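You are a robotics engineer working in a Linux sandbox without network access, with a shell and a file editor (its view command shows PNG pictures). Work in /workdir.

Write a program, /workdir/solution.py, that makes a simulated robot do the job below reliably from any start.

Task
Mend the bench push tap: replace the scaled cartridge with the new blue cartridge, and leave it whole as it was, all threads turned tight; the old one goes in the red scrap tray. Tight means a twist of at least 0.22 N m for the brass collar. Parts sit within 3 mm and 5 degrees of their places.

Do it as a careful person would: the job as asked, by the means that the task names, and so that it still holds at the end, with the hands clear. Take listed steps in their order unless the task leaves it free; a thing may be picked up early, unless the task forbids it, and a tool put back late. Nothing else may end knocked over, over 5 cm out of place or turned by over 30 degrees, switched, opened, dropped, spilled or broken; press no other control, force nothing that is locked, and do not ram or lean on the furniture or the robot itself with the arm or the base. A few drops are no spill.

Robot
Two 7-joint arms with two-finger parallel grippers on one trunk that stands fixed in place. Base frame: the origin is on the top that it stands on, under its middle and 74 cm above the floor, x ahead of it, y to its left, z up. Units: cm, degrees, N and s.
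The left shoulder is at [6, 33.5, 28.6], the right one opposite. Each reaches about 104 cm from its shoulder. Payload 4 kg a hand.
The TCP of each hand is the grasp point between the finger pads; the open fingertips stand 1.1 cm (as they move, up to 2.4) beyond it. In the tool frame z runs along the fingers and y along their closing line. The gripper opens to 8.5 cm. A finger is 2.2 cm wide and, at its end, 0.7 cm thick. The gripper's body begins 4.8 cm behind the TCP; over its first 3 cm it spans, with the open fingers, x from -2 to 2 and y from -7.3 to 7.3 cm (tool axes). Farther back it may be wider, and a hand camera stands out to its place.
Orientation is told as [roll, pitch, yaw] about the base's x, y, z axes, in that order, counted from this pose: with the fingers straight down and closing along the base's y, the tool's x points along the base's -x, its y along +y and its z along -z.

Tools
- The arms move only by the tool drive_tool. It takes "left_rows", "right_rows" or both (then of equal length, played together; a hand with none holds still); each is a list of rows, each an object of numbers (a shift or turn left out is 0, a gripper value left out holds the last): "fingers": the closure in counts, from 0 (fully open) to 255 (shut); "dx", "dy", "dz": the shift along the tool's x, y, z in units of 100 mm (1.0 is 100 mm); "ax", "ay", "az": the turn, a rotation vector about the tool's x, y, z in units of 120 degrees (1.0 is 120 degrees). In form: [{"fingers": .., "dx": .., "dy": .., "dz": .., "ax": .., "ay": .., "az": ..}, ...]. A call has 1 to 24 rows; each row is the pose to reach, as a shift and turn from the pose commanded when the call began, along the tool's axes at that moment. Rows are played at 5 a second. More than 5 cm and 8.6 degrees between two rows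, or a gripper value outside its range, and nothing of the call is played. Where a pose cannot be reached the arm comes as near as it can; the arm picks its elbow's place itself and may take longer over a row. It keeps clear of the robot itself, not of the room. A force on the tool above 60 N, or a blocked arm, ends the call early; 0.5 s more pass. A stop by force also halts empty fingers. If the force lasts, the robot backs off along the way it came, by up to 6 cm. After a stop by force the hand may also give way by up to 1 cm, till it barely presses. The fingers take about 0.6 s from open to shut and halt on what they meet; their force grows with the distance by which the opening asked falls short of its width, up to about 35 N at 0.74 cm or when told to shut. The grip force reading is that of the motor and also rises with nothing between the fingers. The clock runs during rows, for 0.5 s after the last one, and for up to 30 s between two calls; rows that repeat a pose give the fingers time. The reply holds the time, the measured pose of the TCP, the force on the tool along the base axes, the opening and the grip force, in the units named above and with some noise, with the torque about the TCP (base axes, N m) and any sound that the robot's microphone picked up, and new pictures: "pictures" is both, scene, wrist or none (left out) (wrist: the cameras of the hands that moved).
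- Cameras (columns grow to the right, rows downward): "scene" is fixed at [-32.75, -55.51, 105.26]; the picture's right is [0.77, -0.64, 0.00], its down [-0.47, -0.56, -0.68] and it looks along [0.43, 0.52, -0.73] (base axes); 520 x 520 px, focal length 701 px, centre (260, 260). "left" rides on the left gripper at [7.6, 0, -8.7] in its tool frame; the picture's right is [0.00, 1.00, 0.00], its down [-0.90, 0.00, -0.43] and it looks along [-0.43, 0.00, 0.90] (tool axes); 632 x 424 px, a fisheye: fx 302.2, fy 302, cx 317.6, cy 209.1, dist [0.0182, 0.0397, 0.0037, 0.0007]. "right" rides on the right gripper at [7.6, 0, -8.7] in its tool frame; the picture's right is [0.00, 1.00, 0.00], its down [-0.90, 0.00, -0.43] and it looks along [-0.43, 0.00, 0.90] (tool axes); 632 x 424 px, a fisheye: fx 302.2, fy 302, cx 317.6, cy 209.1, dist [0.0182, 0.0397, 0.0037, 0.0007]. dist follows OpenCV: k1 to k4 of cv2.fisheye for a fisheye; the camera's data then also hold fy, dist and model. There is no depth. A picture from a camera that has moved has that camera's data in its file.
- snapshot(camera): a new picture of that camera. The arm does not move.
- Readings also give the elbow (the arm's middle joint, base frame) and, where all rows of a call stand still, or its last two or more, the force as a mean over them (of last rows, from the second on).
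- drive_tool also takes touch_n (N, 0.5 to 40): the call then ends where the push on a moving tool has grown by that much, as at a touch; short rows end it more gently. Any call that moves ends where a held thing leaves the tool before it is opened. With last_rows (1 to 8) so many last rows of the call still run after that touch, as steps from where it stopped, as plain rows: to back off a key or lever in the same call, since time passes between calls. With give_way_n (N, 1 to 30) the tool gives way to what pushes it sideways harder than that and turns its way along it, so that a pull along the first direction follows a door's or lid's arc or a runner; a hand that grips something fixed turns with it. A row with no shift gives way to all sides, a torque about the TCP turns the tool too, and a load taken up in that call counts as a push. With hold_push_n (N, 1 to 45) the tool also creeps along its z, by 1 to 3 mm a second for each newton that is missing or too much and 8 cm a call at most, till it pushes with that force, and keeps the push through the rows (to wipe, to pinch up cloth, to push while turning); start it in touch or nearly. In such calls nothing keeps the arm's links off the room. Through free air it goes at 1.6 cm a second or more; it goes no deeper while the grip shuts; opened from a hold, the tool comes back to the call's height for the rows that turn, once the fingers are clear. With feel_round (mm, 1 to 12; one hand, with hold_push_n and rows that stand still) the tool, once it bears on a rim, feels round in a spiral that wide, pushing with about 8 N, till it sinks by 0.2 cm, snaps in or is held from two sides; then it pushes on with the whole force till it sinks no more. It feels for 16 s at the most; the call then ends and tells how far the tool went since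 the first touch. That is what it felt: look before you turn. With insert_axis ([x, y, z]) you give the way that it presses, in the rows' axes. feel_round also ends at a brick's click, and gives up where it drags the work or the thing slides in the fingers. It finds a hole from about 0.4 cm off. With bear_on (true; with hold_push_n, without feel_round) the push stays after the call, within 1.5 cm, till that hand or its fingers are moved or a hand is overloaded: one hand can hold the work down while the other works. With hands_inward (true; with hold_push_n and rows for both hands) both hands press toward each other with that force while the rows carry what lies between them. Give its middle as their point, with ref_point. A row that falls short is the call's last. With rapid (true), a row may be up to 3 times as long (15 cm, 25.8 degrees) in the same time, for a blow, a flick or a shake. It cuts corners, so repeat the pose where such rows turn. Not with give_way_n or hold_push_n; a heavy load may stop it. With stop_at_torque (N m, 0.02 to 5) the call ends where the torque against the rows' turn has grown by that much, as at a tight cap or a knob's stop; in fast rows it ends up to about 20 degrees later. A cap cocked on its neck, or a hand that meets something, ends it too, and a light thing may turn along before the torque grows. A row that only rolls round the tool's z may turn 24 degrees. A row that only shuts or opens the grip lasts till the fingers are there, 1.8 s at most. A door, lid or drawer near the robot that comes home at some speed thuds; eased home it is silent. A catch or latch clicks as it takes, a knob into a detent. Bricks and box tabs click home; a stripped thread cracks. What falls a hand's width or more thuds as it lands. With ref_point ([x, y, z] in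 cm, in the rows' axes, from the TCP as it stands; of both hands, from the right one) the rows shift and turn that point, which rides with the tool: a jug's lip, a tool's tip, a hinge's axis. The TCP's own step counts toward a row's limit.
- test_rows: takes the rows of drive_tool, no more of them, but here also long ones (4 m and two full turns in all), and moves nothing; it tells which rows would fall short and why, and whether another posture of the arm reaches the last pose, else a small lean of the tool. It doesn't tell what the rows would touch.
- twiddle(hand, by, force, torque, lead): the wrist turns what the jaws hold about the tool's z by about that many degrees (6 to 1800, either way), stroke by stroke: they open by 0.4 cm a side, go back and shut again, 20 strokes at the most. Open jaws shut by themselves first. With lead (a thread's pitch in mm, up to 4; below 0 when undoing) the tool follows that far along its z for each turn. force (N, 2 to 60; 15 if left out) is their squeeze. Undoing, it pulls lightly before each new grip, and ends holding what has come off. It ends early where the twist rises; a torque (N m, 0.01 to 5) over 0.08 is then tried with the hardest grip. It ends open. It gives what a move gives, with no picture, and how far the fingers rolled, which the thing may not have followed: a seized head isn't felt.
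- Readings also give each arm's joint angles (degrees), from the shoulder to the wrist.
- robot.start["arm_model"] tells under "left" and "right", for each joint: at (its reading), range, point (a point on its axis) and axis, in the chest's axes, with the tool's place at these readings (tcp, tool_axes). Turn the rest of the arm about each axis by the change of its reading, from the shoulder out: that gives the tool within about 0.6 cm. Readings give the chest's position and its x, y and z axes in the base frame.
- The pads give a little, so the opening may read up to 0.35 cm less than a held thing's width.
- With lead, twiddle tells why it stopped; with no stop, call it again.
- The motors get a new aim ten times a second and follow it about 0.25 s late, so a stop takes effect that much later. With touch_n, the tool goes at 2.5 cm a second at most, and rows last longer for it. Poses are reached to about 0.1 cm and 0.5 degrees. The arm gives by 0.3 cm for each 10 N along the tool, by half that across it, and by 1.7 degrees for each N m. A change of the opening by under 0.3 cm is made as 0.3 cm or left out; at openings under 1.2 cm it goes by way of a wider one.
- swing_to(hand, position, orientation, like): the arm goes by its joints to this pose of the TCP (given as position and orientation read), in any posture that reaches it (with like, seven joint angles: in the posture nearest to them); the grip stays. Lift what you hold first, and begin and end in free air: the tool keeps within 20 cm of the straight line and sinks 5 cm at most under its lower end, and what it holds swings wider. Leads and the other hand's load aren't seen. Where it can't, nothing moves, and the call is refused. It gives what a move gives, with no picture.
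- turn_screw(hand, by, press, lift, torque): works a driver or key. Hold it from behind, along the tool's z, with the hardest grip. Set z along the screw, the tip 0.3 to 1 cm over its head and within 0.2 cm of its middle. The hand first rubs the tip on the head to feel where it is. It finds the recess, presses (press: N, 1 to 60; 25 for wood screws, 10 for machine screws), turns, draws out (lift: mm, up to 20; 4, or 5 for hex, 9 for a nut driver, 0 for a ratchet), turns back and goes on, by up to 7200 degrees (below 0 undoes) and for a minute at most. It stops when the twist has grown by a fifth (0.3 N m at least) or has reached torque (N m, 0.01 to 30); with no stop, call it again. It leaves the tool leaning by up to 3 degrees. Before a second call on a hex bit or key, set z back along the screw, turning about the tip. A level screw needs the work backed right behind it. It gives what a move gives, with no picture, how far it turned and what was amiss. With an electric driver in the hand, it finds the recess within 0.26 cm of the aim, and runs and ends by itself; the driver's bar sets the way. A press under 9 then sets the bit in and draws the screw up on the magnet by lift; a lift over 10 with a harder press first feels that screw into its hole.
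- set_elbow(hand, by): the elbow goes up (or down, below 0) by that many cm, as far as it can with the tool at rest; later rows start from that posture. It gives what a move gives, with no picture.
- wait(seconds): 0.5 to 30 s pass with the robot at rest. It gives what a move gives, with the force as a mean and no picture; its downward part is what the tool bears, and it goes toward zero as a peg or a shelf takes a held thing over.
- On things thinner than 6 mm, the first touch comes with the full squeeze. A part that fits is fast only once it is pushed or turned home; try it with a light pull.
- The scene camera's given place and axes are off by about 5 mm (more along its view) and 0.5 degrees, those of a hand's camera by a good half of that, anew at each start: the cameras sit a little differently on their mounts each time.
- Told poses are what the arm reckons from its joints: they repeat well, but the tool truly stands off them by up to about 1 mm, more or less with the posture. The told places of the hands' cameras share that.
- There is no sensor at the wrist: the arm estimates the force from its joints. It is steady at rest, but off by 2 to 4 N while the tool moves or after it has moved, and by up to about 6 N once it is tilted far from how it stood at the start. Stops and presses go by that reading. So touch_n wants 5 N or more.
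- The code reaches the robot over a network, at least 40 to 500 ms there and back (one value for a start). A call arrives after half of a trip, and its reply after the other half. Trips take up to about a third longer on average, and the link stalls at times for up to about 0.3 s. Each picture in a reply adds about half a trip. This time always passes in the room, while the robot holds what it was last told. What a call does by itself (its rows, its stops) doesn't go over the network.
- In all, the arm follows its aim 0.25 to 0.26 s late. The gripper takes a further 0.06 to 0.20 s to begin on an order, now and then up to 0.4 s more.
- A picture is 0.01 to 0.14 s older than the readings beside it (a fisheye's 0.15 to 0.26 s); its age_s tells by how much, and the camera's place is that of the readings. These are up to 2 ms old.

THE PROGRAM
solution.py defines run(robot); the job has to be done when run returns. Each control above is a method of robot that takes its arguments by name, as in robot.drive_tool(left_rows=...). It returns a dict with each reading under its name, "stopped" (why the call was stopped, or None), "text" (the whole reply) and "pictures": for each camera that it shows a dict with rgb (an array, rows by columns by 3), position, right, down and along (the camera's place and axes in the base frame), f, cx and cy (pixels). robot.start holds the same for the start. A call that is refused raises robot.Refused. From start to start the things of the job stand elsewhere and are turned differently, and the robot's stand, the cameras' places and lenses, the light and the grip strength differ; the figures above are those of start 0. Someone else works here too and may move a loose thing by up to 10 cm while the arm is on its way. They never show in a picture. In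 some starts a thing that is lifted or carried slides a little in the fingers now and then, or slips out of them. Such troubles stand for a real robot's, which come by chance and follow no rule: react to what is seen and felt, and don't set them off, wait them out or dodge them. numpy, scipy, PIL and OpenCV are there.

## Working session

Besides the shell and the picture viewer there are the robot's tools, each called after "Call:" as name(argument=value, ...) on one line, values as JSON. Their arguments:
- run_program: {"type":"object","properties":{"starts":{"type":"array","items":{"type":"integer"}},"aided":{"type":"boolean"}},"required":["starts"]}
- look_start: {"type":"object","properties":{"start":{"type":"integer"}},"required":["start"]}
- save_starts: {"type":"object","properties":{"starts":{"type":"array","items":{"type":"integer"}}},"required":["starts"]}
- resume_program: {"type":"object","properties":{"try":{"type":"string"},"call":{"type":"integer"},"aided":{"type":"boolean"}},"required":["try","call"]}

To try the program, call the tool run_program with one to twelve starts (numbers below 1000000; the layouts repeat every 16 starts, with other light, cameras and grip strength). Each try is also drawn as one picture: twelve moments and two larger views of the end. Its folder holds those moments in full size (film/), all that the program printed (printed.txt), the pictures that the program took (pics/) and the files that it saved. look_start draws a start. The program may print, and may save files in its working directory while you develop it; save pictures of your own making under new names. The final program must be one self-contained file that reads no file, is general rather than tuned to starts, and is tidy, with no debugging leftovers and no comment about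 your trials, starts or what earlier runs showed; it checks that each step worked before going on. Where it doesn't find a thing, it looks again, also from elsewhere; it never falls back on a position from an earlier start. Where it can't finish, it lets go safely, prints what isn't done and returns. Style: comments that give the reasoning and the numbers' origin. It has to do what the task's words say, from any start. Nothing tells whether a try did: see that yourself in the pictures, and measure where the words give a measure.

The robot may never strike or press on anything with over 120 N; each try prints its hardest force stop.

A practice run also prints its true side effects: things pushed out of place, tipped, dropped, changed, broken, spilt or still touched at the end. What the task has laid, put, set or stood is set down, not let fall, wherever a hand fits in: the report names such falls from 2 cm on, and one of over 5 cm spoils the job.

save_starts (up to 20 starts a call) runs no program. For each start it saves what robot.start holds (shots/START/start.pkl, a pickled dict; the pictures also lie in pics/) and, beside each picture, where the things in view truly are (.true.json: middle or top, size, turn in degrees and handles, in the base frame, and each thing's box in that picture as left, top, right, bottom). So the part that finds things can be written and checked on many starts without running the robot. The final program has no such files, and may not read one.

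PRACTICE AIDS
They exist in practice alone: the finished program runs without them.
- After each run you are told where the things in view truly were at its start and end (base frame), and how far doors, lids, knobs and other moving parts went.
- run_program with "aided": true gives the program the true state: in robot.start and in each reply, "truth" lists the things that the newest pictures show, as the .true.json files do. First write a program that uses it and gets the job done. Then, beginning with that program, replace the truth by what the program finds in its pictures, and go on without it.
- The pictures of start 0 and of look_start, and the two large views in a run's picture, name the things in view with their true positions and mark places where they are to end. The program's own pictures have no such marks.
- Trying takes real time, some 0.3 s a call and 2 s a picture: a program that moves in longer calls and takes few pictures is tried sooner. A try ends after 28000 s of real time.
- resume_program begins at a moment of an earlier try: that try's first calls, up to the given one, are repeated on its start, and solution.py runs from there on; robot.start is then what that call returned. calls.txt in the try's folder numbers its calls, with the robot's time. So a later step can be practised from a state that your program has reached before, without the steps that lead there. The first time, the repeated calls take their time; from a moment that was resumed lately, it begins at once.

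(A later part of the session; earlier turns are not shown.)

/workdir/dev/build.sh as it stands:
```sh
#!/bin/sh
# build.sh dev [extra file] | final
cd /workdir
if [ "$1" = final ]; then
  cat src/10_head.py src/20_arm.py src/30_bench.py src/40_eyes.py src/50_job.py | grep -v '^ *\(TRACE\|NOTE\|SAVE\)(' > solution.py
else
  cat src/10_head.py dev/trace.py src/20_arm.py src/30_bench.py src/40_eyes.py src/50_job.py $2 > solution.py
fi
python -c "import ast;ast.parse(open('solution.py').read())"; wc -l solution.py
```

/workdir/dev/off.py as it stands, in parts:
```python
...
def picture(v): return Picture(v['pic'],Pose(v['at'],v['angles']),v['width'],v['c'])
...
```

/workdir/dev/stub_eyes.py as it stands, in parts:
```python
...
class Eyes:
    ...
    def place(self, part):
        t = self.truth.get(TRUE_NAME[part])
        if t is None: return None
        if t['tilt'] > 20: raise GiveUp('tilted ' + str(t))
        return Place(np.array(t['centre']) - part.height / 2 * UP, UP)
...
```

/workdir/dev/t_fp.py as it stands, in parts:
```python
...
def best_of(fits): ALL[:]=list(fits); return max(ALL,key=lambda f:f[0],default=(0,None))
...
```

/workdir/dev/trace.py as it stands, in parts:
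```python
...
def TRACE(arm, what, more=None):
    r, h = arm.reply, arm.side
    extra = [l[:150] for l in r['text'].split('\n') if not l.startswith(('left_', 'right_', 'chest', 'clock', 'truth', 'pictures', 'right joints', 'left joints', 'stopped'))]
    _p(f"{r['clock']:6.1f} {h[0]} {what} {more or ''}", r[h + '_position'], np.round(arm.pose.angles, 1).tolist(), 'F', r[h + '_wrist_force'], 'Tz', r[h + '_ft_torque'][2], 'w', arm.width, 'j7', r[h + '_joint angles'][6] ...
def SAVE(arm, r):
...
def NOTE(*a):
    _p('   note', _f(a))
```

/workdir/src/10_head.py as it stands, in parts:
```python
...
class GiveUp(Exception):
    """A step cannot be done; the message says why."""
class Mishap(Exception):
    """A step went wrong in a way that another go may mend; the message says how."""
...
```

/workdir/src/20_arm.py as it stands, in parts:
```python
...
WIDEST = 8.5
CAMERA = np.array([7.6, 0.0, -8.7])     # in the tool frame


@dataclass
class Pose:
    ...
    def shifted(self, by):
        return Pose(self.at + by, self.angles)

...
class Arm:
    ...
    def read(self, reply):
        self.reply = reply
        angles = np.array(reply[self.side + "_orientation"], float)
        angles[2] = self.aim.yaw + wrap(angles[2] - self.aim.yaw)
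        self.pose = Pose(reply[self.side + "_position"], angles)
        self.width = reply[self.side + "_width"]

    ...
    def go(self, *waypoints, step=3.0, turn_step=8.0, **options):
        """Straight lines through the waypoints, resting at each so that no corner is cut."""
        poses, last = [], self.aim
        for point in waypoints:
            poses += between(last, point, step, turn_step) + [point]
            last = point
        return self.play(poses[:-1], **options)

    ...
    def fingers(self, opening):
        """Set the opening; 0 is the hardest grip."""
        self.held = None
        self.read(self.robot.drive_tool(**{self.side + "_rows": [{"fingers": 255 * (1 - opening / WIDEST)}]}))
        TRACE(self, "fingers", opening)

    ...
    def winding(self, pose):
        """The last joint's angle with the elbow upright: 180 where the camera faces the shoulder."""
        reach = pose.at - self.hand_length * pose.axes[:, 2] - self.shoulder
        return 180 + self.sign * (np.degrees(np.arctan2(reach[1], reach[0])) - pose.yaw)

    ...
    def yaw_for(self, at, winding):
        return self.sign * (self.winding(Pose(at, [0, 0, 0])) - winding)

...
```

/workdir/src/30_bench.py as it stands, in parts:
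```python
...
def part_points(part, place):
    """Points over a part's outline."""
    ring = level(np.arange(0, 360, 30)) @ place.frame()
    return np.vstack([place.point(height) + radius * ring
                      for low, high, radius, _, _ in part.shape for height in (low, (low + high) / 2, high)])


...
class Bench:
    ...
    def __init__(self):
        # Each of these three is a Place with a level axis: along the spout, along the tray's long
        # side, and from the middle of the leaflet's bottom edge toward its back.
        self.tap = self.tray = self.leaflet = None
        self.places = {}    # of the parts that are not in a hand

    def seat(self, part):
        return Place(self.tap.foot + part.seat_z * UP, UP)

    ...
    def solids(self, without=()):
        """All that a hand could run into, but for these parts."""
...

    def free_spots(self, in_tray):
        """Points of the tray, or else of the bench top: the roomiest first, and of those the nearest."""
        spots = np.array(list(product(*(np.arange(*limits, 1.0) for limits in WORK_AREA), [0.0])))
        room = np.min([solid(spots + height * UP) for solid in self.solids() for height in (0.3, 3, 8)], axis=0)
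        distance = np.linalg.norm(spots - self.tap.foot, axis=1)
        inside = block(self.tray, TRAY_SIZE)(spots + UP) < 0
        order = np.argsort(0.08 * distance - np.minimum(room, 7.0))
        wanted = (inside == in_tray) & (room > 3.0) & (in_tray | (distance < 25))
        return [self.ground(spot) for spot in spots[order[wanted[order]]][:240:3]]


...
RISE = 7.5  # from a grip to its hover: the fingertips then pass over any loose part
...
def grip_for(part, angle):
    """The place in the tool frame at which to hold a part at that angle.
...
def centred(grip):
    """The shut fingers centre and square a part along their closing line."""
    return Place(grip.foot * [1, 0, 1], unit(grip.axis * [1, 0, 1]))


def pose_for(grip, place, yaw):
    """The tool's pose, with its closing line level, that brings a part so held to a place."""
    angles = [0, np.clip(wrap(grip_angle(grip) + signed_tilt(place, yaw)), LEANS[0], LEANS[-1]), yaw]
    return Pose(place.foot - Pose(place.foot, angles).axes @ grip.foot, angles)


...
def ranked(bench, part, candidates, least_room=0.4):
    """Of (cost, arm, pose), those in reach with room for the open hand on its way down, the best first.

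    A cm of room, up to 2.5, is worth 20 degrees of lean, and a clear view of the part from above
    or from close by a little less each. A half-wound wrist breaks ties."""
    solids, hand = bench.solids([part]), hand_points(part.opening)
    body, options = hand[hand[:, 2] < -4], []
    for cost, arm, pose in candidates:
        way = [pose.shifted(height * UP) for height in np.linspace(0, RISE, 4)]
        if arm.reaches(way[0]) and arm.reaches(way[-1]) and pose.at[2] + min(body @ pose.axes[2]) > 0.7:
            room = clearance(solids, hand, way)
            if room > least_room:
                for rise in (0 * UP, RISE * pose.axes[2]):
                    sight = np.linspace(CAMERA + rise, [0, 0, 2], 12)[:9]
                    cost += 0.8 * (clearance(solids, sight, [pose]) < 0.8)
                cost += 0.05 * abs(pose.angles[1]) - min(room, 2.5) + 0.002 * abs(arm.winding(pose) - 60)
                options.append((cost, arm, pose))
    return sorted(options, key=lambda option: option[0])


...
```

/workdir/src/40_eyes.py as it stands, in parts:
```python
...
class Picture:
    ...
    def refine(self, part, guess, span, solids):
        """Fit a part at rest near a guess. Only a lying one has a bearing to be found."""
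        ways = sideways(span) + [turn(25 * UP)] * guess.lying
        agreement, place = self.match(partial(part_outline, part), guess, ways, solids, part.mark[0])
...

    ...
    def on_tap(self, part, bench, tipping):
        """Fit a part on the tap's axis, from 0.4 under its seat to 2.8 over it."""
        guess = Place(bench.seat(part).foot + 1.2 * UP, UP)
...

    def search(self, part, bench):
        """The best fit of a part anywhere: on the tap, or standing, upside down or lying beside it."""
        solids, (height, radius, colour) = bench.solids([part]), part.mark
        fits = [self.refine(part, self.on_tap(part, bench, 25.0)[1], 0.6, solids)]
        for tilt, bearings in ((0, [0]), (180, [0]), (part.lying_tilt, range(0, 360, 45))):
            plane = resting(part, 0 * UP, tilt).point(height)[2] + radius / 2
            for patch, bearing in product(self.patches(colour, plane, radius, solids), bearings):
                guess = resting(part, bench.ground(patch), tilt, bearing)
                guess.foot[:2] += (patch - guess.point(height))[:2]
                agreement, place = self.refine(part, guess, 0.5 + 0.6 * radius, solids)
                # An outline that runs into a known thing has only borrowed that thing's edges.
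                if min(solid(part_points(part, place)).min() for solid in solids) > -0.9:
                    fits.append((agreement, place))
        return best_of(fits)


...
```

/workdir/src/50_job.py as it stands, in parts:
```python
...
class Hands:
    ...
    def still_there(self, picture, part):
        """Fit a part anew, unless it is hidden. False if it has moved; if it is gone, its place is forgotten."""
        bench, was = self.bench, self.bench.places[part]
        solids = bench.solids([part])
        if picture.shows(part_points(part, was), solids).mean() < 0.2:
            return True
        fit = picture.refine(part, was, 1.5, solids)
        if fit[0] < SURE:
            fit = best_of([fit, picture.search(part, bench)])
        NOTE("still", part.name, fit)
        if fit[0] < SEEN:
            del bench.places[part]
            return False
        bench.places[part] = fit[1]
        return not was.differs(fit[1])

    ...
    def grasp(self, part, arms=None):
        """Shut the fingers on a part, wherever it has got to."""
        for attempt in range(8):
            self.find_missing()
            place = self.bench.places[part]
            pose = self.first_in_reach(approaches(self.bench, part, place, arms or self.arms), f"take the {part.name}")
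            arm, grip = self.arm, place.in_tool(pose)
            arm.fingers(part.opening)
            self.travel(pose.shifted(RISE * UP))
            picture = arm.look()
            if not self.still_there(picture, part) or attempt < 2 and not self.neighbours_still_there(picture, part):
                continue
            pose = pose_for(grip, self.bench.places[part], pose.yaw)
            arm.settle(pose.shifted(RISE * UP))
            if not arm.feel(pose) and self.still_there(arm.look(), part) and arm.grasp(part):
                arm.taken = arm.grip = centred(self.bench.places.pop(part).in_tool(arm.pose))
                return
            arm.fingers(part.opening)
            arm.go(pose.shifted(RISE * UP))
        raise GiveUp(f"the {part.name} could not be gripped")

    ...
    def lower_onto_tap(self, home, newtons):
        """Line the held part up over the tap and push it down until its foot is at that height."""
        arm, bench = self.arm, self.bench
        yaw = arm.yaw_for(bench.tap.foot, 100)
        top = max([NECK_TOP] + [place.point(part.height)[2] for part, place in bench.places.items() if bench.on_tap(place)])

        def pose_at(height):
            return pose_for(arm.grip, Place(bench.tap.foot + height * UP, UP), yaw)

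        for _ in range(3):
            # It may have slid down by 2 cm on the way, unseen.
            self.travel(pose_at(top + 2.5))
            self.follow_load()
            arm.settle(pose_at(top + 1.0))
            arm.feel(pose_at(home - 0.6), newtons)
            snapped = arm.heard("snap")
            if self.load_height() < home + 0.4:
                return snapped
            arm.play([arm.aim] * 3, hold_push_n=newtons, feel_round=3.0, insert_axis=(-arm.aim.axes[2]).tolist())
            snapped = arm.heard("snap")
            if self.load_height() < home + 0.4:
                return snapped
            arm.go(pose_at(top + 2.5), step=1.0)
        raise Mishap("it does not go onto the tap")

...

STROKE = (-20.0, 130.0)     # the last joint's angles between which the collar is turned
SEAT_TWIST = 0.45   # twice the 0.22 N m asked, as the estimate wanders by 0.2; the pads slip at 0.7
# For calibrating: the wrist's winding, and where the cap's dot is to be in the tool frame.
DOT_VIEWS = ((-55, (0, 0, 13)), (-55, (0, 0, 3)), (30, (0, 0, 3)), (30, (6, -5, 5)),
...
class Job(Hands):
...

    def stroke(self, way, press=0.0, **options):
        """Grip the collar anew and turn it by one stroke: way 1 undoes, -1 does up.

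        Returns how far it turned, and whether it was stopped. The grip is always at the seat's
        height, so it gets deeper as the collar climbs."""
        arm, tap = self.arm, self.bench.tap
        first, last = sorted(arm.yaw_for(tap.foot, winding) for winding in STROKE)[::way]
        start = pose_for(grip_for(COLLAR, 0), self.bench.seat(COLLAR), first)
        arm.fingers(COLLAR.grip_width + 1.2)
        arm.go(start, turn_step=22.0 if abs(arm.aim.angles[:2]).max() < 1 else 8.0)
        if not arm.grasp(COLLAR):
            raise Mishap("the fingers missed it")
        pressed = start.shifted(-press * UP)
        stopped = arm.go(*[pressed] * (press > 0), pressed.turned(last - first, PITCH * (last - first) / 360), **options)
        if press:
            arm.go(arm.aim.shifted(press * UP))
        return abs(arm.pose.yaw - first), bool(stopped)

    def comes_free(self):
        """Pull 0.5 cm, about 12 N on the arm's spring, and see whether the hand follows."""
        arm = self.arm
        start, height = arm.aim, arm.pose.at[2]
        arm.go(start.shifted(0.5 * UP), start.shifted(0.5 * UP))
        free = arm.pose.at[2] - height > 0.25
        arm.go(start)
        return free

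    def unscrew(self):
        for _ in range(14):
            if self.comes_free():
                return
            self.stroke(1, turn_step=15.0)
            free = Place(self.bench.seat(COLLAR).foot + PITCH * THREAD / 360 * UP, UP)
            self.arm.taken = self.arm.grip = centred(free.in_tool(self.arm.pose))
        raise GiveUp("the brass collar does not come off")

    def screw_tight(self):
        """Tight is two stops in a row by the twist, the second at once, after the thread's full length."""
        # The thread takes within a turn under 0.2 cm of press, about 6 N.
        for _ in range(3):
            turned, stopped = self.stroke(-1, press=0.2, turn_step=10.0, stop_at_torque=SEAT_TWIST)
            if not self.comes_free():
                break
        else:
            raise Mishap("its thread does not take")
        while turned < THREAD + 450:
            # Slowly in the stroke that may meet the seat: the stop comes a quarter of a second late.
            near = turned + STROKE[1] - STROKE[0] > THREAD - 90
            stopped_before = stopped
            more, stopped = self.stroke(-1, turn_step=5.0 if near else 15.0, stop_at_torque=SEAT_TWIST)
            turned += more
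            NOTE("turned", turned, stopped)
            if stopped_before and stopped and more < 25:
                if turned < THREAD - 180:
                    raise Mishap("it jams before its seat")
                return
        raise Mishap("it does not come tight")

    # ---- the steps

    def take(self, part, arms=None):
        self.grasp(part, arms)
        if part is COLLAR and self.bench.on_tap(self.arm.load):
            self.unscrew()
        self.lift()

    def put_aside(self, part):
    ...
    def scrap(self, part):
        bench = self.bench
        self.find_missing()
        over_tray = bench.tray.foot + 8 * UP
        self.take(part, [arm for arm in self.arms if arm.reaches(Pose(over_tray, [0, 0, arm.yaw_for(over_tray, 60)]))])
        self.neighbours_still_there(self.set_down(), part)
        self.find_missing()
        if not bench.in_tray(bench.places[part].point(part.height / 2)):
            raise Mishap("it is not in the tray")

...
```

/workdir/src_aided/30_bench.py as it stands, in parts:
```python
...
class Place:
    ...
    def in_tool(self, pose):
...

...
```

```bash
cd /workdir; python - <<'E'
p='src/50_job.py'; s=open(p).read()
a=s.index("    def stroke(self, way"); b=s.index("    def comes_free")
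s=s[:a]+'''    def stroke(self, by, press=0.0, **options):
        """Grip the collar anew and turn it by that many degrees, below 0 to do it up.

        Returns how far the hand turned, and whether it was stopped. The grip is always at the
        seat's height, so it gets deeper as the collar climbs."""
        arm, tap = self.arm, self.bench.tap
        first = arm.yaw_for(tap.foot, EASY_WINDING) - np.sign(by) * STROKE / 2
        start = pose_for(grip_for(COLLAR, 0), self.bench.seat(COLLAR), first)
        arm.fingers(COLLAR.grip_width + 1.2)
        arm.go(start, turn_step=22.0 if abs(arm.aim.angles[:2]).max() < 1 else 8.0)
        if not arm.grasp(COLLAR):
            raise Mishap("the fingers missed it")
        pressed = start.shifted(-press * UP)
        stopped = arm.go(*[pressed] * (press > 0), pressed.turned(by, PITCH * by / 360), **options)
        if press:
            arm.go(arm.aim.shifted(press * UP))
        return abs(arm.pose.yaw - first), bool(stopped)

'''+s[b:]
s=s.replace("self.stroke(1, turn_step=15.0)","self.stroke(STROKE, turn_step=15.0)")
a=s.index("    def screw_tight(self):"); b=s.index("    # ---- the steps")
s=s[:a]+'''    def screw_tight(self):
        """Turn until the twist rises at the thread's end, and then on until the pads slip.

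        The joints' friction can fake a rise, so an earlier one counts only if it keeps coming. The
        slip is what makes sure of the 0.22 N m: it takes 0.4 to 0.7, which the thread bears."""
        # The thread takes within a turn under 0.2 cm of press, about 6 N.
        for _ in range(3):
            turned, _ = self.stroke(-STROKE, press=0.2, turn_step=10.0, stop_at_torque=SEAT_TWIST)
            if not self.comes_free():
                break
        else:
            raise Mishap("its thread does not take")
        stops = 0
        while not (stops and turned > THREAD - 10):
            if stops > 4:
                raise Mishap("it jams before its seat")
            if turned > THREAD + 3 * STROKE:
                print("The brass collar is turned home, but its twist was not felt to rise.")
                return
            # Slowly in the stroke that may meet the seat: the stop comes a quarter of a second late.
            pace = 5.0 if turned + STROKE > THREAD - 10 else 15.0
            more, stopped = self.stroke(-STROKE, turn_step=pace, stop_at_torque=SEAT_TWIST)
            turned, stops = turned + more, stops + 1 if stopped else 0
            NOTE("turned", turned, stopped)
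        self.stroke(-30.0, turn_step=3.0)

'''+s[b:]
s=s.replace('''STROKE = (-20.0, 130.0)     # the last joint's angles between which the collar is turned
SEAT_TWIST = 0.45   # twice the 0.22 N m asked, as the estimate wanders by 0.2; the pads slip at 0.7
''','''STROKE = 150.0      # of the wrist, about its easy winding
SEAT_TWIST = 0.45   # twice the 0.22 N m asked, as the arm's estimate wanders by 0.2
''')
s=s.replace("yaw = arm.yaw_for(bench.tap.foot, 100)","yaw = arm.yaw_for(bench.tap.foot, EASY_WINDING)")
s=s.replace("arm.yaw_for(over_tray, 60)","arm.yaw_for(over_tray, EASY_WINDING)")
s=s.replace('''        if fit[0] < SURE:
            fit = best_of([fit, picture.search(part, bench)])
''','''        if fit[0] < SURE:
            elsewhere = picture.search(part, bench)
            if elsewhere[0] > fit[0] + 0.1:     # a near tie goes to the known place
                fit = elsewhere
''')
s=s.replace('''                return
            arm.fingers(part.opening)
            arm.go(pose.shifted(RISE * UP))
        raise GiveUp(f"the {part.name} could not be gripped")''','''                return
            if arm.width < 0.4:
                self.bench.phantoms.append((part, self.bench.places.pop(part)))
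            arm.fingers(part.opening)
            arm.go(pose.shifted(RISE * UP))
        raise GiveUp(f"the {part.name} could not be gripped")''')
open(p,'w').write(s)

p='src/30_bench.py'; s=open(p).read()
s=s.replace('''        self.places = {}    # of the parts that are not in a hand
''','''        self.places = {}    # of the parts that are not in a hand
        self.phantoms = []  # (part, place) where it seemed to be, but the fingers shut on nothing
''')
s=s.replace('''    def free_spots(self, in_tray):''','''    def may_be(self, part, place):
        """Not where the fingers found nothing, nor inside a known thing, whose edges it has only borrowed."""
        return (all(other is not part or np.linalg.norm(where.foot - place.foot) > 1.5 for other, where in self.phantoms)
                and min(solid(part_points(part, place)).min() for solid in self.solids([part])) > -0.9)

    def free_spots(self, in_tray):''')
s=s.replace("0.002 * abs(arm.winding(pose) - 60)","0.002 * abs(arm.winding(pose) - EASY_WINDING)")
open(p,'w').write(s)
p='src/20_arm.py'; s=open(p).read()
s=s.replace('''CAMERA = np.array([7.6, 0.0, -8.7])     # in the tool frame
''','''CAMERA = np.array([7.6, 0.0, -8.7])     # in the tool frame
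EASY_WINDING = 60.0     # of the wrist: over the tap, this keeps the camera off both the spout and the leaflet
''')
open(p,'w').write(s)
E
cat dev/t_fp.py dev/t_fp6.py dev/off.py
```

```text
import os; os.environ['OMP_NUM_THREADS']=os.environ['OPENBLAS_NUM_THREADS']='1'
exec(open('dev/off.py').read()); cv2.setNumThreads(1)
from multiprocessing import Pool
ALL=[]
def best_of(fits): ALL[:]=list(fits); return max(ALL,key=lambda f:f[0],default=(0,None))
def scores(pic,part,pl,b):
    o=part_outline(part,pl,pic.eye); w=pic.shows(o.points,b.solids([part])); d=np.linalg.norm(pl.foot-pic.eye)/302
    return [float(pic.agreement(o.points[None],o,w,r)[0]) for r in (0.15,0.1+1.2*d,0.1+2*d,0.2+2*d)]
def one(d):
    V,b=run_data(d); out=[]; rng=np.random.default_rng(len(d)+int(d.split('start')[1]))
    if '017' in d: jobs=[(v,p) for v in V if v['tag'].startswith('fallen') for p in NAME if v['tag'].endswith(p.name)]; jobs=[jobs[k] for k in rng.permutation(len(jobs))[:22]]
    else: jobs=[([v for v in V if v['tag']=='overview'][-1],NEW)]+[(v,p) for v in V if v['tag']=='after set scaled cartridge' or v['tag']=='after fit blue cartridge' for p in [list(NAME)[rng.integers(4)]]]
    for v,part in jobs:
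        b.places={}
        for p in NAME:
            t=v['T'].get(NAME[p])
            if t and t['tilt']<5 and p is not part: b.places[p]=Place(np.array(t['centre'])-p.height/2*UP,UP)
        if v['tag']=='overview': b.places.update({p:b.seat(p) for p in(CAP,COLLAR,OLD)})
        t=v['T'].get(NAME[part]); pic=picture(v); pic.search(part,b); R={}
        C=[]
        for q,pl in ALL:
            e=99 if t is None else np.linalg.norm(pl.point(part.height/2)-t['centre'])
            if q>0.12: C.append(('true' if e<1 and abs(pl.tilt-t['tilt'])<30 and (t['tilt']<45 or t['tilt']>135 or True) else 'pose' if e<3.5 else 'false',q,pl.foot,pl.axis))
        out.append(dict(part=part.name,tilt=t and t['tilt'],id=f"{d[5:8]}.{d[14:]} {[id(x) for x in V].index(id(v))+1}",v={k:v[k] for k in('pic','at','angles','width','c')},C=C,
            places={p.name:(pl.foot,pl.axis) for p,pl in b.places.items()},leaf=(b.leaflet.foot,b.leaflet.axis)))
    return out
if __name__=='__main__':
    with Pool(2) as p: res=sum(p.map(one,[d for d in sorted(glob.glob('runs/01[567]_start*')) if d!='runs/017_start4'],1),[])
    pickle.dump(res,open('/tmp/fp.pkl','wb'))
import pickle,numpy as np
np.set_printoptions(precision=2,suppress=True,linewidth=200)
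res=pickle.load(open('/tmp/fp.pkl','rb'))
for part in sorted({d['part'] for d in res}):
    tr=[];ly=[];fa=[];pw=[];fw=[]
    for d in res:
        if d['part']!=part: continue
        g=lambda k:max([float(c[1]) for c in d['C'] if c[0]==k],default=-9)
        if g('false')>-9: fa.append(g('false'))
        if g('true')>-9:
            (tr if d['tilt']<45 else ly).append(g('true'))
            if g('pose')>g('true'): pw.append((d['id'][4:],d['tilt'],round(g('pose'),2),round(g('true'),2)))
            if g('false')>g('true'): fw.append((d['id'][4:],round(g('false'),2),round(g('true'),2)))
    print(part,'standing',len(tr),np.percentile(tr,[0,10,50]),'fallen',len(ly),np.percentile(ly,[0,10,50]),'false',np.percentile(fa,[100,90,50]),'\n  pose wins',pw,'\n  false wins',fw)
import sys,glob,pickle,os; sys.path.insert(0,'dev')
from functools import partial
for f in ('10_head','20_arm','30_bench','40_eyes'): exec(open(f'src/{f}.py').read())
from vm import sheet,label
import calib0
np.set_printoptions(precision=2,suppress=True,linewidth=200)
NAME={CAP:'chrome push cap',COLLAR:'brass collar',OLD:'scaled cartridge',NEW:'blue cartridge'}
def run_data(d):
    V=calib0.loadrun(d); C={s:calib0.calibrate([v for v in V if v['side']==s and v['tag'] in('calibrate','overview')])[0] for s in('left','right')}
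    b=Bench(); b.tap=Place(np.array([19,-1,0.]),level(180.)); b.tray=Place(np.array([15,19,0.]),level(-87.))
    for v in V:
        v['T']={t['name']:t for t in v['truth']}; v['c']=C[v['side']]
        t=v['T'].get('push tap leaflet')
        if t: b.leaflet=Place(np.array(t['centre'][:2]+[0.0]) - 9.65 * level(t['yaw'] + 90), level(t['yaw'] + 90))
    return V,b
def picture(v): return Picture(v['pic'],Pose(v['at'],v['angles']),v['width'],v['c'])
def show(pic,draw,place,s=3,half=65,solids=()):
    o=draw(place,pic.eye); u=pic.pixels(o.points); vis=pic.shows(o.points,solids); c=np.round(u.mean(0)).astype(int)
    x0,y0=np.clip(c[0]-half,0,632-2*half),np.clip(c[1]-half,0,424-2*half)
    im=cv2.resize(pic.shot['rgb'][y0:y0+2*half,x0:x0+2*half],None,fx=s,fy=s,interpolation=cv2.INTER_CUBIC)
    for p,k in zip((u-[x0,y0]+0.5)*s-0.5,vis): cv2.circle(im,(int(round(p[0])),int(round(p[1]))),1,(0,255,0) if k else (255,0,0),-1)
    return im
```

```bash
cd /workdir; python - <<'E'
p='src/30_bench.py'; s=open(p).read()
a=s.index("    def may_be("); b=s.index("    def free_spots(")
s=s[:a]+'''    def may_be(self, part, place):
        """Not at a phantom, nor inside a known thing, whose edges its outline has only borrowed."""
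        if any(np.linalg.norm(phantom.foot - place.foot) < 1.5 for phantom in self.phantoms):
            return False
        return self.on_tap(place) or min(solid(part_points(part, place)).min() for solid in self.solids([part])) > -0.9

'''+s[b:]
s=s.replace("# (part, place) where it seemed to be, but the fingers shut on nothing","# places where the wanted part seemed to be, but the fingers shut on nothing")
open(p,'w').write(s)
p='src/50_job.py'; s=open(p).read()
s=s.replace("self.bench.phantoms.append((part, self.bench.places.pop(part)))","self.bench.phantoms.append(self.bench.places.pop(part))")
s=s.replace('''                arm.taken = arm.grip = centred(self.bench.places.pop(part).in_tool(arm.pose))
''','''                arm.taken = arm.grip = centred(self.bench.places.pop(part).in_tool(arm.pose))
                self.bench.phantoms.clear()
''')
open(p,'w').write(s)
p='src/40_eyes.py'; s=open(p).read()
s=s.replace('''                agreement, place = self.refine(part, guess, 0.5 + 0.6 * radius, solids)
                # An outline that runs into a known thing has only borrowed that thing's edges.
                if min(solid(part_points(part, place)).min() for solid in solids) > -0.9:
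                    fits.append((agreement, place))
        return best_of(fits)
''','''                fits.append(self.refine(part, guess, 0.5 + 0.6 * radius, solids))
        return best_of(fit for fit in fits if bench.may_be(part, fit[1]))
''')
open(p,'w').write(s)
p='dev/trace.py'; s=open(p).read()
s=s.replace("'w', arm.width,","'w', arm.width, 'g', r[h + '_grip_force'],")
open(p,'w').write(s)
E
dev/build.sh dev
```

```text
1352 solution.py
```

Call:
run_program(starts=[3,4,5,6,7,8,9,11,12,13,16,17], aided=true)

```text
start 3: the program ran to its end; ended at 564 s after 338 calls; force stops 0; side effects: none; picture: runs/022_start3/film.png
truly, at the start (base frame, cm): blue cartridge middle [9.4, -8.1, 3.2], turned -117.0 degrees; chrome push cap middle [19.0, -1.0, 12.1], turned -90.0 degrees; scrap top [15.0, 19.0, 0.4], turned -87.0 degrees; push tap leaflet middle [37.5, -10.5, 13.3], turned -85.0 degrees; red scrap tray middle [15.0, 19.0, 1.6], turned -87.0 degrees
truly, at the end (base frame, cm): chrome push cap middle [19.0, -1.0, 12.1], turned -90.0 degrees; scaled cartridge middle [14.9, 18.1, 3.6], turned -78.0 degrees; scrap top [15.0, 19.0, 0.4], turned -87.0 degrees; dispenser tank body middle [18.5, -51.0, 7.6], turned -90.0 degrees; dispenser leaflet middle [38.9, -66.0, 13.3], turned -90.0 degrees
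The tap is mended.

start 4: the program ran to its end; ended at 629 s after 347 calls; force stops 0; side effects: none; picture: runs/022_start4/film.png
truly, at the start (base frame, cm): blue cartridge middle [8.7, -16.7, 3.2], turned -111.0 degrees; chrome push cap middle [19.0, -1.0, 12.1], turned -90.0 degrees; scrap top [15.0, 19.0, 0.4], turned -87.0 degrees; push tap leaflet middle [36.5, 2.7, 13.3], turned -85.0 degrees; tank hood middle [18.5, -40.5, 1.7], turned -86.0 degrees
truly, at the end (base frame, cm): chrome push cap middle [19.0, -1.0, 12.1], turned -90.0 degrees; scaled cartridge middle [15.3, 18.1, 3.6], turned -63.0 degrees; scrap top [15.0, 19.0, 0.4], turned -87.0 degrees; dispenser tank body middle [18.5, -51.0, 7.6], turned -90.0 degrees; dispenser leaflet middle [38.9, -66.0, 13.3], turned -90.0 degrees
The brass collar: it slipped out of the fingers.
The tap is mended.

start 5: the program ran to its end; ended at 503 s after 337 calls; force stops 0; side effects: none; picture: runs/022_start5/film.png
truly, at the start (base frame, cm): blue cartridge middle [9.1, -9.0, 3.2], turned -17.0 degrees; chrome push cap middle [19.0, -1.0, 12.1], turned -90.0 degrees; scrap top [15.0, 19.0, 0.4], turned -87.0 degrees; push tap leaflet middle [35.0, -7.0, 13.3], turned -96.0 degrees
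truly, at the end (base frame, cm): chrome push cap middle [19.0, -1.0, 12.1], turned -105.0 degrees; scaled cartridge middle [15.1, 17.9, 3.6], turned -76.0 degrees; scrap top [15.0, 19.0, 0.4], turned -87.0 degrees; dispenser tank body middle [18.5, -51.0, 7.6], turned -90.0 degrees; dispenser leaflet middle [38.9, -66.0, 13.3], turned -90.0 degrees
The tap is mended.

start 6: the program ran to its end; ended at 533 s after 373 calls; force stops 0; side effects: none; picture: runs/022_start6/film.png
truly, at the start (base frame, cm): blue cartridge middle [7.9, -6.6, 3.2], turned 40.0 degrees; chrome push cap middle [19.0, -1.0, 12.1], turned -90.0 degrees; scrap top [15.0, 19.0, 0.4], turned -87.0 degrees; push tap leaflet middle [38.7, -10.5, 13.3], turned -87.0 degrees; red scrap tray middle [15.0, 19.0, 1.6], turned -87.0 degrees
truly, at the end (base frame, cm): chrome push cap middle [19.0, -1.0, 12.1], turned -85.0 degrees; scaled cartridge middle [15.0, 17.9, 3.6], turned -78.0 degrees; scrap top [15.0, 19.0, 0.4], turned -87.0 degrees; dispenser tank body middle [18.5, -51.0, 7.6], turned -90.0 degrees; dispenser leaflet middle [38.9, -66.0, 13.3], turned -90.0 degrees
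The brass collar: it slipped out of the fingers.
The brass collar: it slipped out of the fingers.
The tap is mended.

start 7: the program ran to its end; ended at 496 s after 336 calls; force stops 0; side effects: none; picture: runs/022_start7/film.png
truly, at the start (base frame, cm): blue cartridge middle [5.7, -14.3, 3.2], turned -110.0 degrees; chrome push cap middle [19.0, -1.0, 12.1], turned -90.0 degrees; scrap top [15.0, 19.0, 0.4], turned -87.0 degrees; push tap leaflet middle [39.7, -8.3, 13.3], turned -90.0 degrees
truly, at the end (base frame, cm): chrome push cap middle [19.0, -1.0, 12.1], turned -89.0 degrees; scaled cartridge middle [15.0, 17.8, 3.6], turned -78.0 degrees; scrap top [15.0, 19.0, 0.4], turned -87.0 degrees; dispenser tank body middle [18.5, -51.0, 7.6], turned -90.0 degrees; dispenser leaflet middle [38.9, -66.0, 13.3], turned -90.0 degrees
The tap is mended.

start 8: the program ran to its end; ended at 909 s after 541 calls; force stops 0; side effects: none; picture: runs/022_start8/film.png
truly, at the start (base frame, cm): blue cartridge middle [9.0, -21.2, 3.2], turned 67.0 degrees; chrome push cap middle [19.0, -1.0, 12.1], turned -90.0 degrees; scrap top [15.0, 19.0, 0.4], turned -87.0 degrees; push tap leaflet middle [34.7, -9.3, 13.3], turned -91.0 degrees; red scrap tray middle [15.0, 19.0, 1.6], turned -87.0 degrees
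truly, at the end (base frame, cm): chrome push cap middle [19.0, -1.0, 12.1], turned 17.0 degrees; scaled cartridge middle [15.2, 18.0, 3.6], turned -78.0 degrees; scrap top [15.0, 19.0, 0.4], turned -87.0 degrees; dispenser tank body middle [18.5, -51.0, 7.6], turned -90.0 degrees; dispenser leaflet middle [38.9, -66.0, 13.3], turned -90.0 degrees
The blue cartridge: it slipped out of the fingers.
The brass collar: it slipped out of the fingers.
The brass collar: it slipped out of the fingers.
The chrome cap: it slipped out of the fingers.
The tap is mended.

start 9: the program ran to its end; ended at 483 s after 344 calls; force stops 0; side effects: none; picture: runs/022_start9/film.png
truly, at the start (base frame, cm): blue cartridge middle [22.5, -22.9, 3.2], turned 146.0 degrees; chrome push cap middle [19.0, -1.0, 12.1], turned -90.0 degrees; scrap top [15.0, 19.0, 0.4], turned -87.0 degrees; push tap leaflet middle [38.0, -10.3, 13.3], turned -91.0 degrees; red scrap tray middle [15.0, 19.0, 1.6], turned -87.0 degrees; dispenser tank body middle [18.5, -51.0, 7.6], turned -90.0 degrees; tank hood middle [18.5, -40.5, 1.7], turned -86.0 degrees
truly, at the end (base frame, cm): chrome push cap middle [19.0, -1.0, 12.1], turned -75.0 degrees; scaled cartridge middle [14.9, 18.0, 3.6], turned -74.0 degrees; scrap top [15.0, 19.0, 0.4], turned -87.0 degrees; dispenser tank body middle [18.5, -51.0, 7.6], turned -90.0 degrees; dispenser leaflet middle [38.9, -66.0, 13.3], turned -90.0 degrees
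The tap is mended.

start 11: the program ran to its end; ended at 596 s after 354 calls; force stops 0; side effects: none; picture: runs/022_start11/film.png
truly, at the start (base frame, cm): blue cartridge middle [18.9, 8.4, 3.2], turned 79.0 degrees; chrome push cap middle [19.0, -1.0, 12.1], turned -90.0 degrees; scrap top [15.0, 19.0, 0.4], turned -87.0 degrees; push tap leaflet middle [35.7, 3.3, 13.3], turned -85.0 degrees; red scrap tray middle [15.0, 19.0, 1.6], turned -87.0 degrees
truly, at the end (base frame, cm): chrome push cap middle [19.0, -1.0, 12.1], turned -89.0 degrees; scaled cartridge middle [15.0, 17.9, 3.6], turned -69.0 degrees; scrap top [15.0, 19.0, 0.4], turned -87.0 degrees; dispenser tank body middle [18.5, -51.0, 7.6], turned -90.0 degrees; dispenser leaflet middle [38.9, -66.0, 13.3], turned -90.0 degrees
The scaled cartridge: it slipped out of the fingers.
The tap is mended.

start 12: the program ran to its end; ended at 494 s after 342 calls; force stops 0; side effects: none; picture: runs/022_start12/film.png
truly, at the start (base frame, cm): blue cartridge middle [10.6, -15.3, 3.2], turned -170.0 degrees; chrome push cap middle [19.0, -1.0, 12.1], turned -90.0 degrees; scrap top [15.0, 19.0, 0.4], turned -87.0 degrees; push tap leaflet middle [38.5, -8.1, 13.3], turned -86.0 degrees
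truly, at the end (base frame, cm): chrome push cap middle [19.0, -1.0, 12.1], turned -69.0 degrees; scaled cartridge middle [15.1, 18.0, 3.6], turned -78.0 degrees; scrap top [15.0, 19.0, 0.4], turned -87.0 degrees; dispenser tank body middle [18.5, -51.0, 7.6], turned -90.0 degrees; dispenser leaflet middle [38.9, -66.0, 13.3], turned -90.0 degrees
The tap is mended.

start 13: the program ran to its end; ended at 675 s after 352 calls; force stops 0; side effects: none; picture: runs/022_start13/film.png
truly, at the start (base frame, cm): blue cartridge middle [23.2, -8.2, 3.2], turned -98.0 degrees; chrome push cap middle [19.0, -1.0, 12.1], turned -90.0 degrees; scrap top [15.0, 19.0, 0.4], turned -87.0 degrees; push tap leaflet middle [37.8, 0.8, 13.3], turned -94.0 degrees; red scrap tray middle [15.0, 19.0, 1.6], turned -87.0 degrees
truly, at the end (base frame, cm): chrome push cap middle [19.0, -1.0, 12.1], turned -87.0 degrees; scaled cartridge middle [15.0, 17.9, 3.6], turned -78.0 degrees; scrap top [15.0, 19.0, 0.4], turned -87.0 degrees; dispenser tank body middle [18.5, -51.0, 7.6], turned -90.0 degrees; dispenser leaflet middle [38.9, -66.0, 13.3], turned -90.0 degrees
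The brass collar: it slipped out of the fingers.
The tap is mended.

start 16: the program ran to its end; ended at 594 s after 352 calls; force stops 0; side effects: none; picture: runs/022_start16/film.png
truly, at the start (base frame, cm): blue cartridge middle [13.8, -15.9, 3.2], turned -1.0 degrees; chrome push cap middle [19.0, -1.0, 12.1], turned -90.0 degrees; scrap top [15.0, 19.0, 0.4], turned -87.0 degrees; push tap leaflet middle [35.1, -3.4, 13.3], turned -96.0 degrees; red scrap tray middle [15.0, 19.0, 1.6], turned -87.0 degrees
truly, at the end (base frame, cm): chrome push cap middle [19.0, -1.0, 12.1], turned -44.0 degrees; scaled cartridge middle [15.0, 17.9, 3.6], turned -78.0 degrees; scrap top [15.0, 19.0, 0.4], turned -87.0 degrees; dispenser tank body middle [18.5, -51.0, 7.6], turned -90.0 degrees; dispenser leaflet middle [38.9, -66.0, 13.3], turned -90.0 degrees
The tap is mended.

start 17: the program ran to its end; ended at 484 s after 338 calls; force stops 0; side effects: none; picture: runs/022_start17/film.png
truly, at the start (base frame, cm): blue cartridge middle [15.6, -22.9, 3.2], turned 138.0 degrees; chrome push cap middle [19.0, -1.0, 12.1], turned -90.0 degrees; scrap top [15.0, 19.0, 0.4], turned -87.0 degrees; push tap leaflet middle [36.4, -3.0, 13.3], turned -82.0 degrees; red scrap tray middle [15.0, 19.0, 1.6], turned -87.0 degrees
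truly, at the end (base frame, cm): chrome push cap middle [19.0, -1.0, 12.1], turned -90.0 degrees; scaled cartridge middle [15.1, 18.1, 3.6], turned -64.0 degrees; scrap top [15.0, 19.0, 0.4], turned -87.0 degrees; dispenser tank body middle [18.5, -51.0, 7.6], turned -90.0 degrees; dispenser leaflet middle [38.9, -66.0, 13.3], turned -90.0 degrees
The tap is mended.
```

```bash
cd /workdir; for d in runs/022_start{4,6,8,11,13} runs/020_start{0,10,1}; do echo "== $d"; grep -v "shot\|tray shows" $d/log.txt | grep -B3 -A1 MISHAP | grep -v '^--' | sed -E 's/ j7 [-0-9.]+ ez [-0-9.]+//; s/ F \[[^]]*\] Tz [-0-9.]+//' | cut -c1-190; done
```

```text
== runs/022_start4
 416.4 l play  [22.07, -22.88, 9.84] [-0.2, -0.1, 75.5] w 3.92 g 25.0  
   note load 0.53 <[0.01, 0.0, 2.36] t180 b0> <[22.08, -22.87, 7.45] t0 b-137>
 420.3 l play  [22.03, -22.91, 18.42] [0.1, -0.1, 75.5] w 0.0 g 18.4 stopped in row 4 (left hand): the held thing left the tool; the comman ['heard: thud']
   note MISHAP it slipped out of the fingers
 422.1 l fingers 6.0 [22.02, -22.92, 18.38] [0.2, -0.2, 75.5] w 6.0 g 0.2  
== runs/022_start6
 332.0 l fingers  [8.9, -15.06, 2.39] [-0.3, -0.2, 33.4] w 4.04 g 29.4  
 333.4 l play  [8.85, -15.12, 3.95] [-0.3, -0.2, 33.4] w 4.08 g 0.0  
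 334.1 l play  [8.91, -15.08, 6.13] [-0.1, 0.1, 33.2] w 0.0 g 22.9 stopped in row 2 (left hand): the held thing left the tool; the comman 
   note MISHAP it slipped out of the fingers
 335.3 l fingers 6.0 [8.88, -15.07, 6.12] [-0.1, 0.1, 33.2] w 6.04 g 0.0  
 359.4 l play  [9.2, -15.61, 9.94] [0.0, -0.1, 33.9] w 3.96 g 29.7  
   note load 0.57 <[0.08, 0.0, 2.45] t180 b180> <[9.13, -15.64, 7.47] t0 b-169>
 363.0 l play  [16.51, -4.67, 18.69] [0.2, 0.0, 46.4] w 0.0 g 20.9 stopped in row 9 (left hand): the held thing left the tool; the comman ['heard: thud']
   note MISHAP it slipped out of the fingers
 364.8 l fingers 6.0 [16.52, -4.68, 18.64] [0.3, -0.1, 46.4] w 6.08 g 0.1  
== runs/022_start8
 325.6 l play  [8.61, -20.8, 14.11] [-0.1, -20.0, -42.1] w 1.8 g 39.5  
   note load 0.61 <[1.6, 0.0, 6.43] t161 b-180> <[9.08, -21.3, 7.47] t1 b132>
 330.4 l play  [17.27, -4.29, 19.95] [0.2, -18.9, 36.6] w 0.0 g 32.3 stopped in row 14 (left hand): the held thing left the tool; the comma ['heard: thud']
   note MISHAP it slipped out of the fingers
 331.6 l fingers 3.8 [17.26, -4.28, 19.94] [0.2, -18.9, 36.6] w 3.82 g 0.0  
 505.1 l fingers  [5.95, -12.01, 2.47] [0.0, 0.0, -15.3] w 3.92 g 39.9  
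 506.6 l play  [5.95, -11.96, 3.97] [-0.1, 0.0, -15.2] w 3.92 g 39.4  
 508.1 l play  [5.94, -11.95, 9.99] [-0.1, -0.1, -15.3] w 0.0 g 3.0 stopped in row 4 (left hand): the held thing left the tool; the comman 
   note MISHAP it slipped out of the fingers
 509.5 l fingers 6.0 [5.94, -11.95, 9.98] [-0.1, -0.1, -15.3] w 6.05 g 0.2  
 532.4 l fingers  [5.41, -13.29, 2.43] [0.1, 0.0, 29.2] w 4.03 g 40.1  
 533.8 l play  [5.4, -13.37, 3.9] [0.1, 0.0, 29.2] w 4.03 g 39.8  
 535.2 l play  [5.42, -13.36, 10.01] [0.0, 0.1, 29.2] w 0.0 g 32.3 stopped in row 4 (left hand): the held thing left the tool; the comman 
   note MISHAP it slipped out of the fingers
 536.4 l fingers 6.0 [5.41, -13.36, 10.0] [0.1, 0.0, 29.2] w 6.05 g 0.1  
 727.3 l play  [9.03, -19.49, 11.21] [-0.2, -9.8, -41.5] w 4.79 g 39.3  
   note load 0.56 <[0.45, 0.0, 3.77] t169 b-180> <[9.17, -19.63, 7.37] t1 b-32>
 732.0 l play  [16.1, -6.14, 19.9] [-0.2, -10.5, 25.7] w 1.76 g 2.6 stopped in row 13 (left hand): the held thing left the tool; the comma ['heard: thud']
   note MISHAP it slipped out of the fingers
 733.3 l fingers 6.8 [16.11, -6.15, 19.9] [-0.2, -10.6, 25.6] w 6.84 g 0.0  
== runs/022_start11
 301.1 r fingers  [19.05, -0.9, 13.77] [-0.1, -0.1, -51.4] w 1.82 g 32.4  
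 302.6 r play  [19.09, -0.88, 15.35] [0.0, -0.1, -51.5] w 1.82 g 32.3  
 304.1 r play  [19.1, -0.85, 21.25] [0.3, -0.1, -51.4] w 0.0 g 26.4 stopped in row 4 (right hand): the held thing left the tool; the comma 
   note MISHAP it slipped out of the fingers
 305.5 r fingers 3.8 [19.1, -0.83, 21.27] [0.3, -0.1, -51.4] w 3.8 g 0.0  
== runs/022_start13
   note load 0.36 <[-0.18, -0.0, 1.95] t180 b-0> <[18.84, -0.77, 17.59] t1 b-73>
   note set the brass collar down left [6.86, -13.09, 1.95] [0.0, 0.4, 31.1]
 292.4 l play  [6.86, -13.09, 17.67] [0.1, 0.4, 31.3] w 0.0 g 26.8 stopped in row 16 (left hand): the held thing left the tool; the comma ['heard: thud']
   note MISHAP it slipped out of the fingers
 294.1 l fingers 6.0 [6.86, -13.08, 17.66] [0.0, 0.4, 31.3] w 6.0 g 0.1  
== runs/020_start0
   note load 0.4 <[0.04, 0.0, 6.37] t180 b180> <[18.8, -0.92, 14.88] t0 b-52>
   note set the scaled cartridge down right [15.02, 17.98, 6.77] [0.0, -0.11, -39.92]
 279.7 r play  [15.4, 15.92, 21.21] [0.0, -0.1, -41.1] w 0.0 stopped in row 9 (right hand): the held thing left the tool; the comma ['heard: thud']
   note MISHAP it slipped out of the fingers
 280.9 r fingers 3.8 [15.43, 15.92, 21.23] [0.1, -0.1, -41.2] w 3.81  
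== runs/020_start10
 229.0 l play  [18.94, -0.93, 12.06] [0.1, 0.0, 130.7] w 3.93  
 230.4 l play  [19.1, -0.98, 13.57] [0.1, 0.1, 130.7] w 3.93  
 231.6 l play  [19.08, -0.9, 18.46] [0.3, -0.1, 130.6] w 1.53 stopped in row 4 (left hand): the held thing left the tool; the comman 
   note MISHAP it slipped out of the fingers
 233.0 l fingers 6.0 [19.09, -0.9, 18.46] [0.2, -0.2, 130.6] w 6.0  
== runs/020_start1
 308.1 l fingers  [15.53, -22.71, 6.51] [0.2, 10.0, 114.3] w 1.81  
 309.4 l play  [15.53, -22.67, 8.05] [0.2, 10.1, 114.3] w 1.81  
 310.8 l play  [15.59, -22.69, 14.03] [0.2, 10.0, 114.3] w 0.0 stopped in row 4 (left hand): the held thing left the tool; the comman 
   note MISHAP it slipped out of the fingers
 312.0 l fingers 3.8 [15.59, -22.7, 14.03] [0.2, 10.0, 114.3] w 3.8  
```

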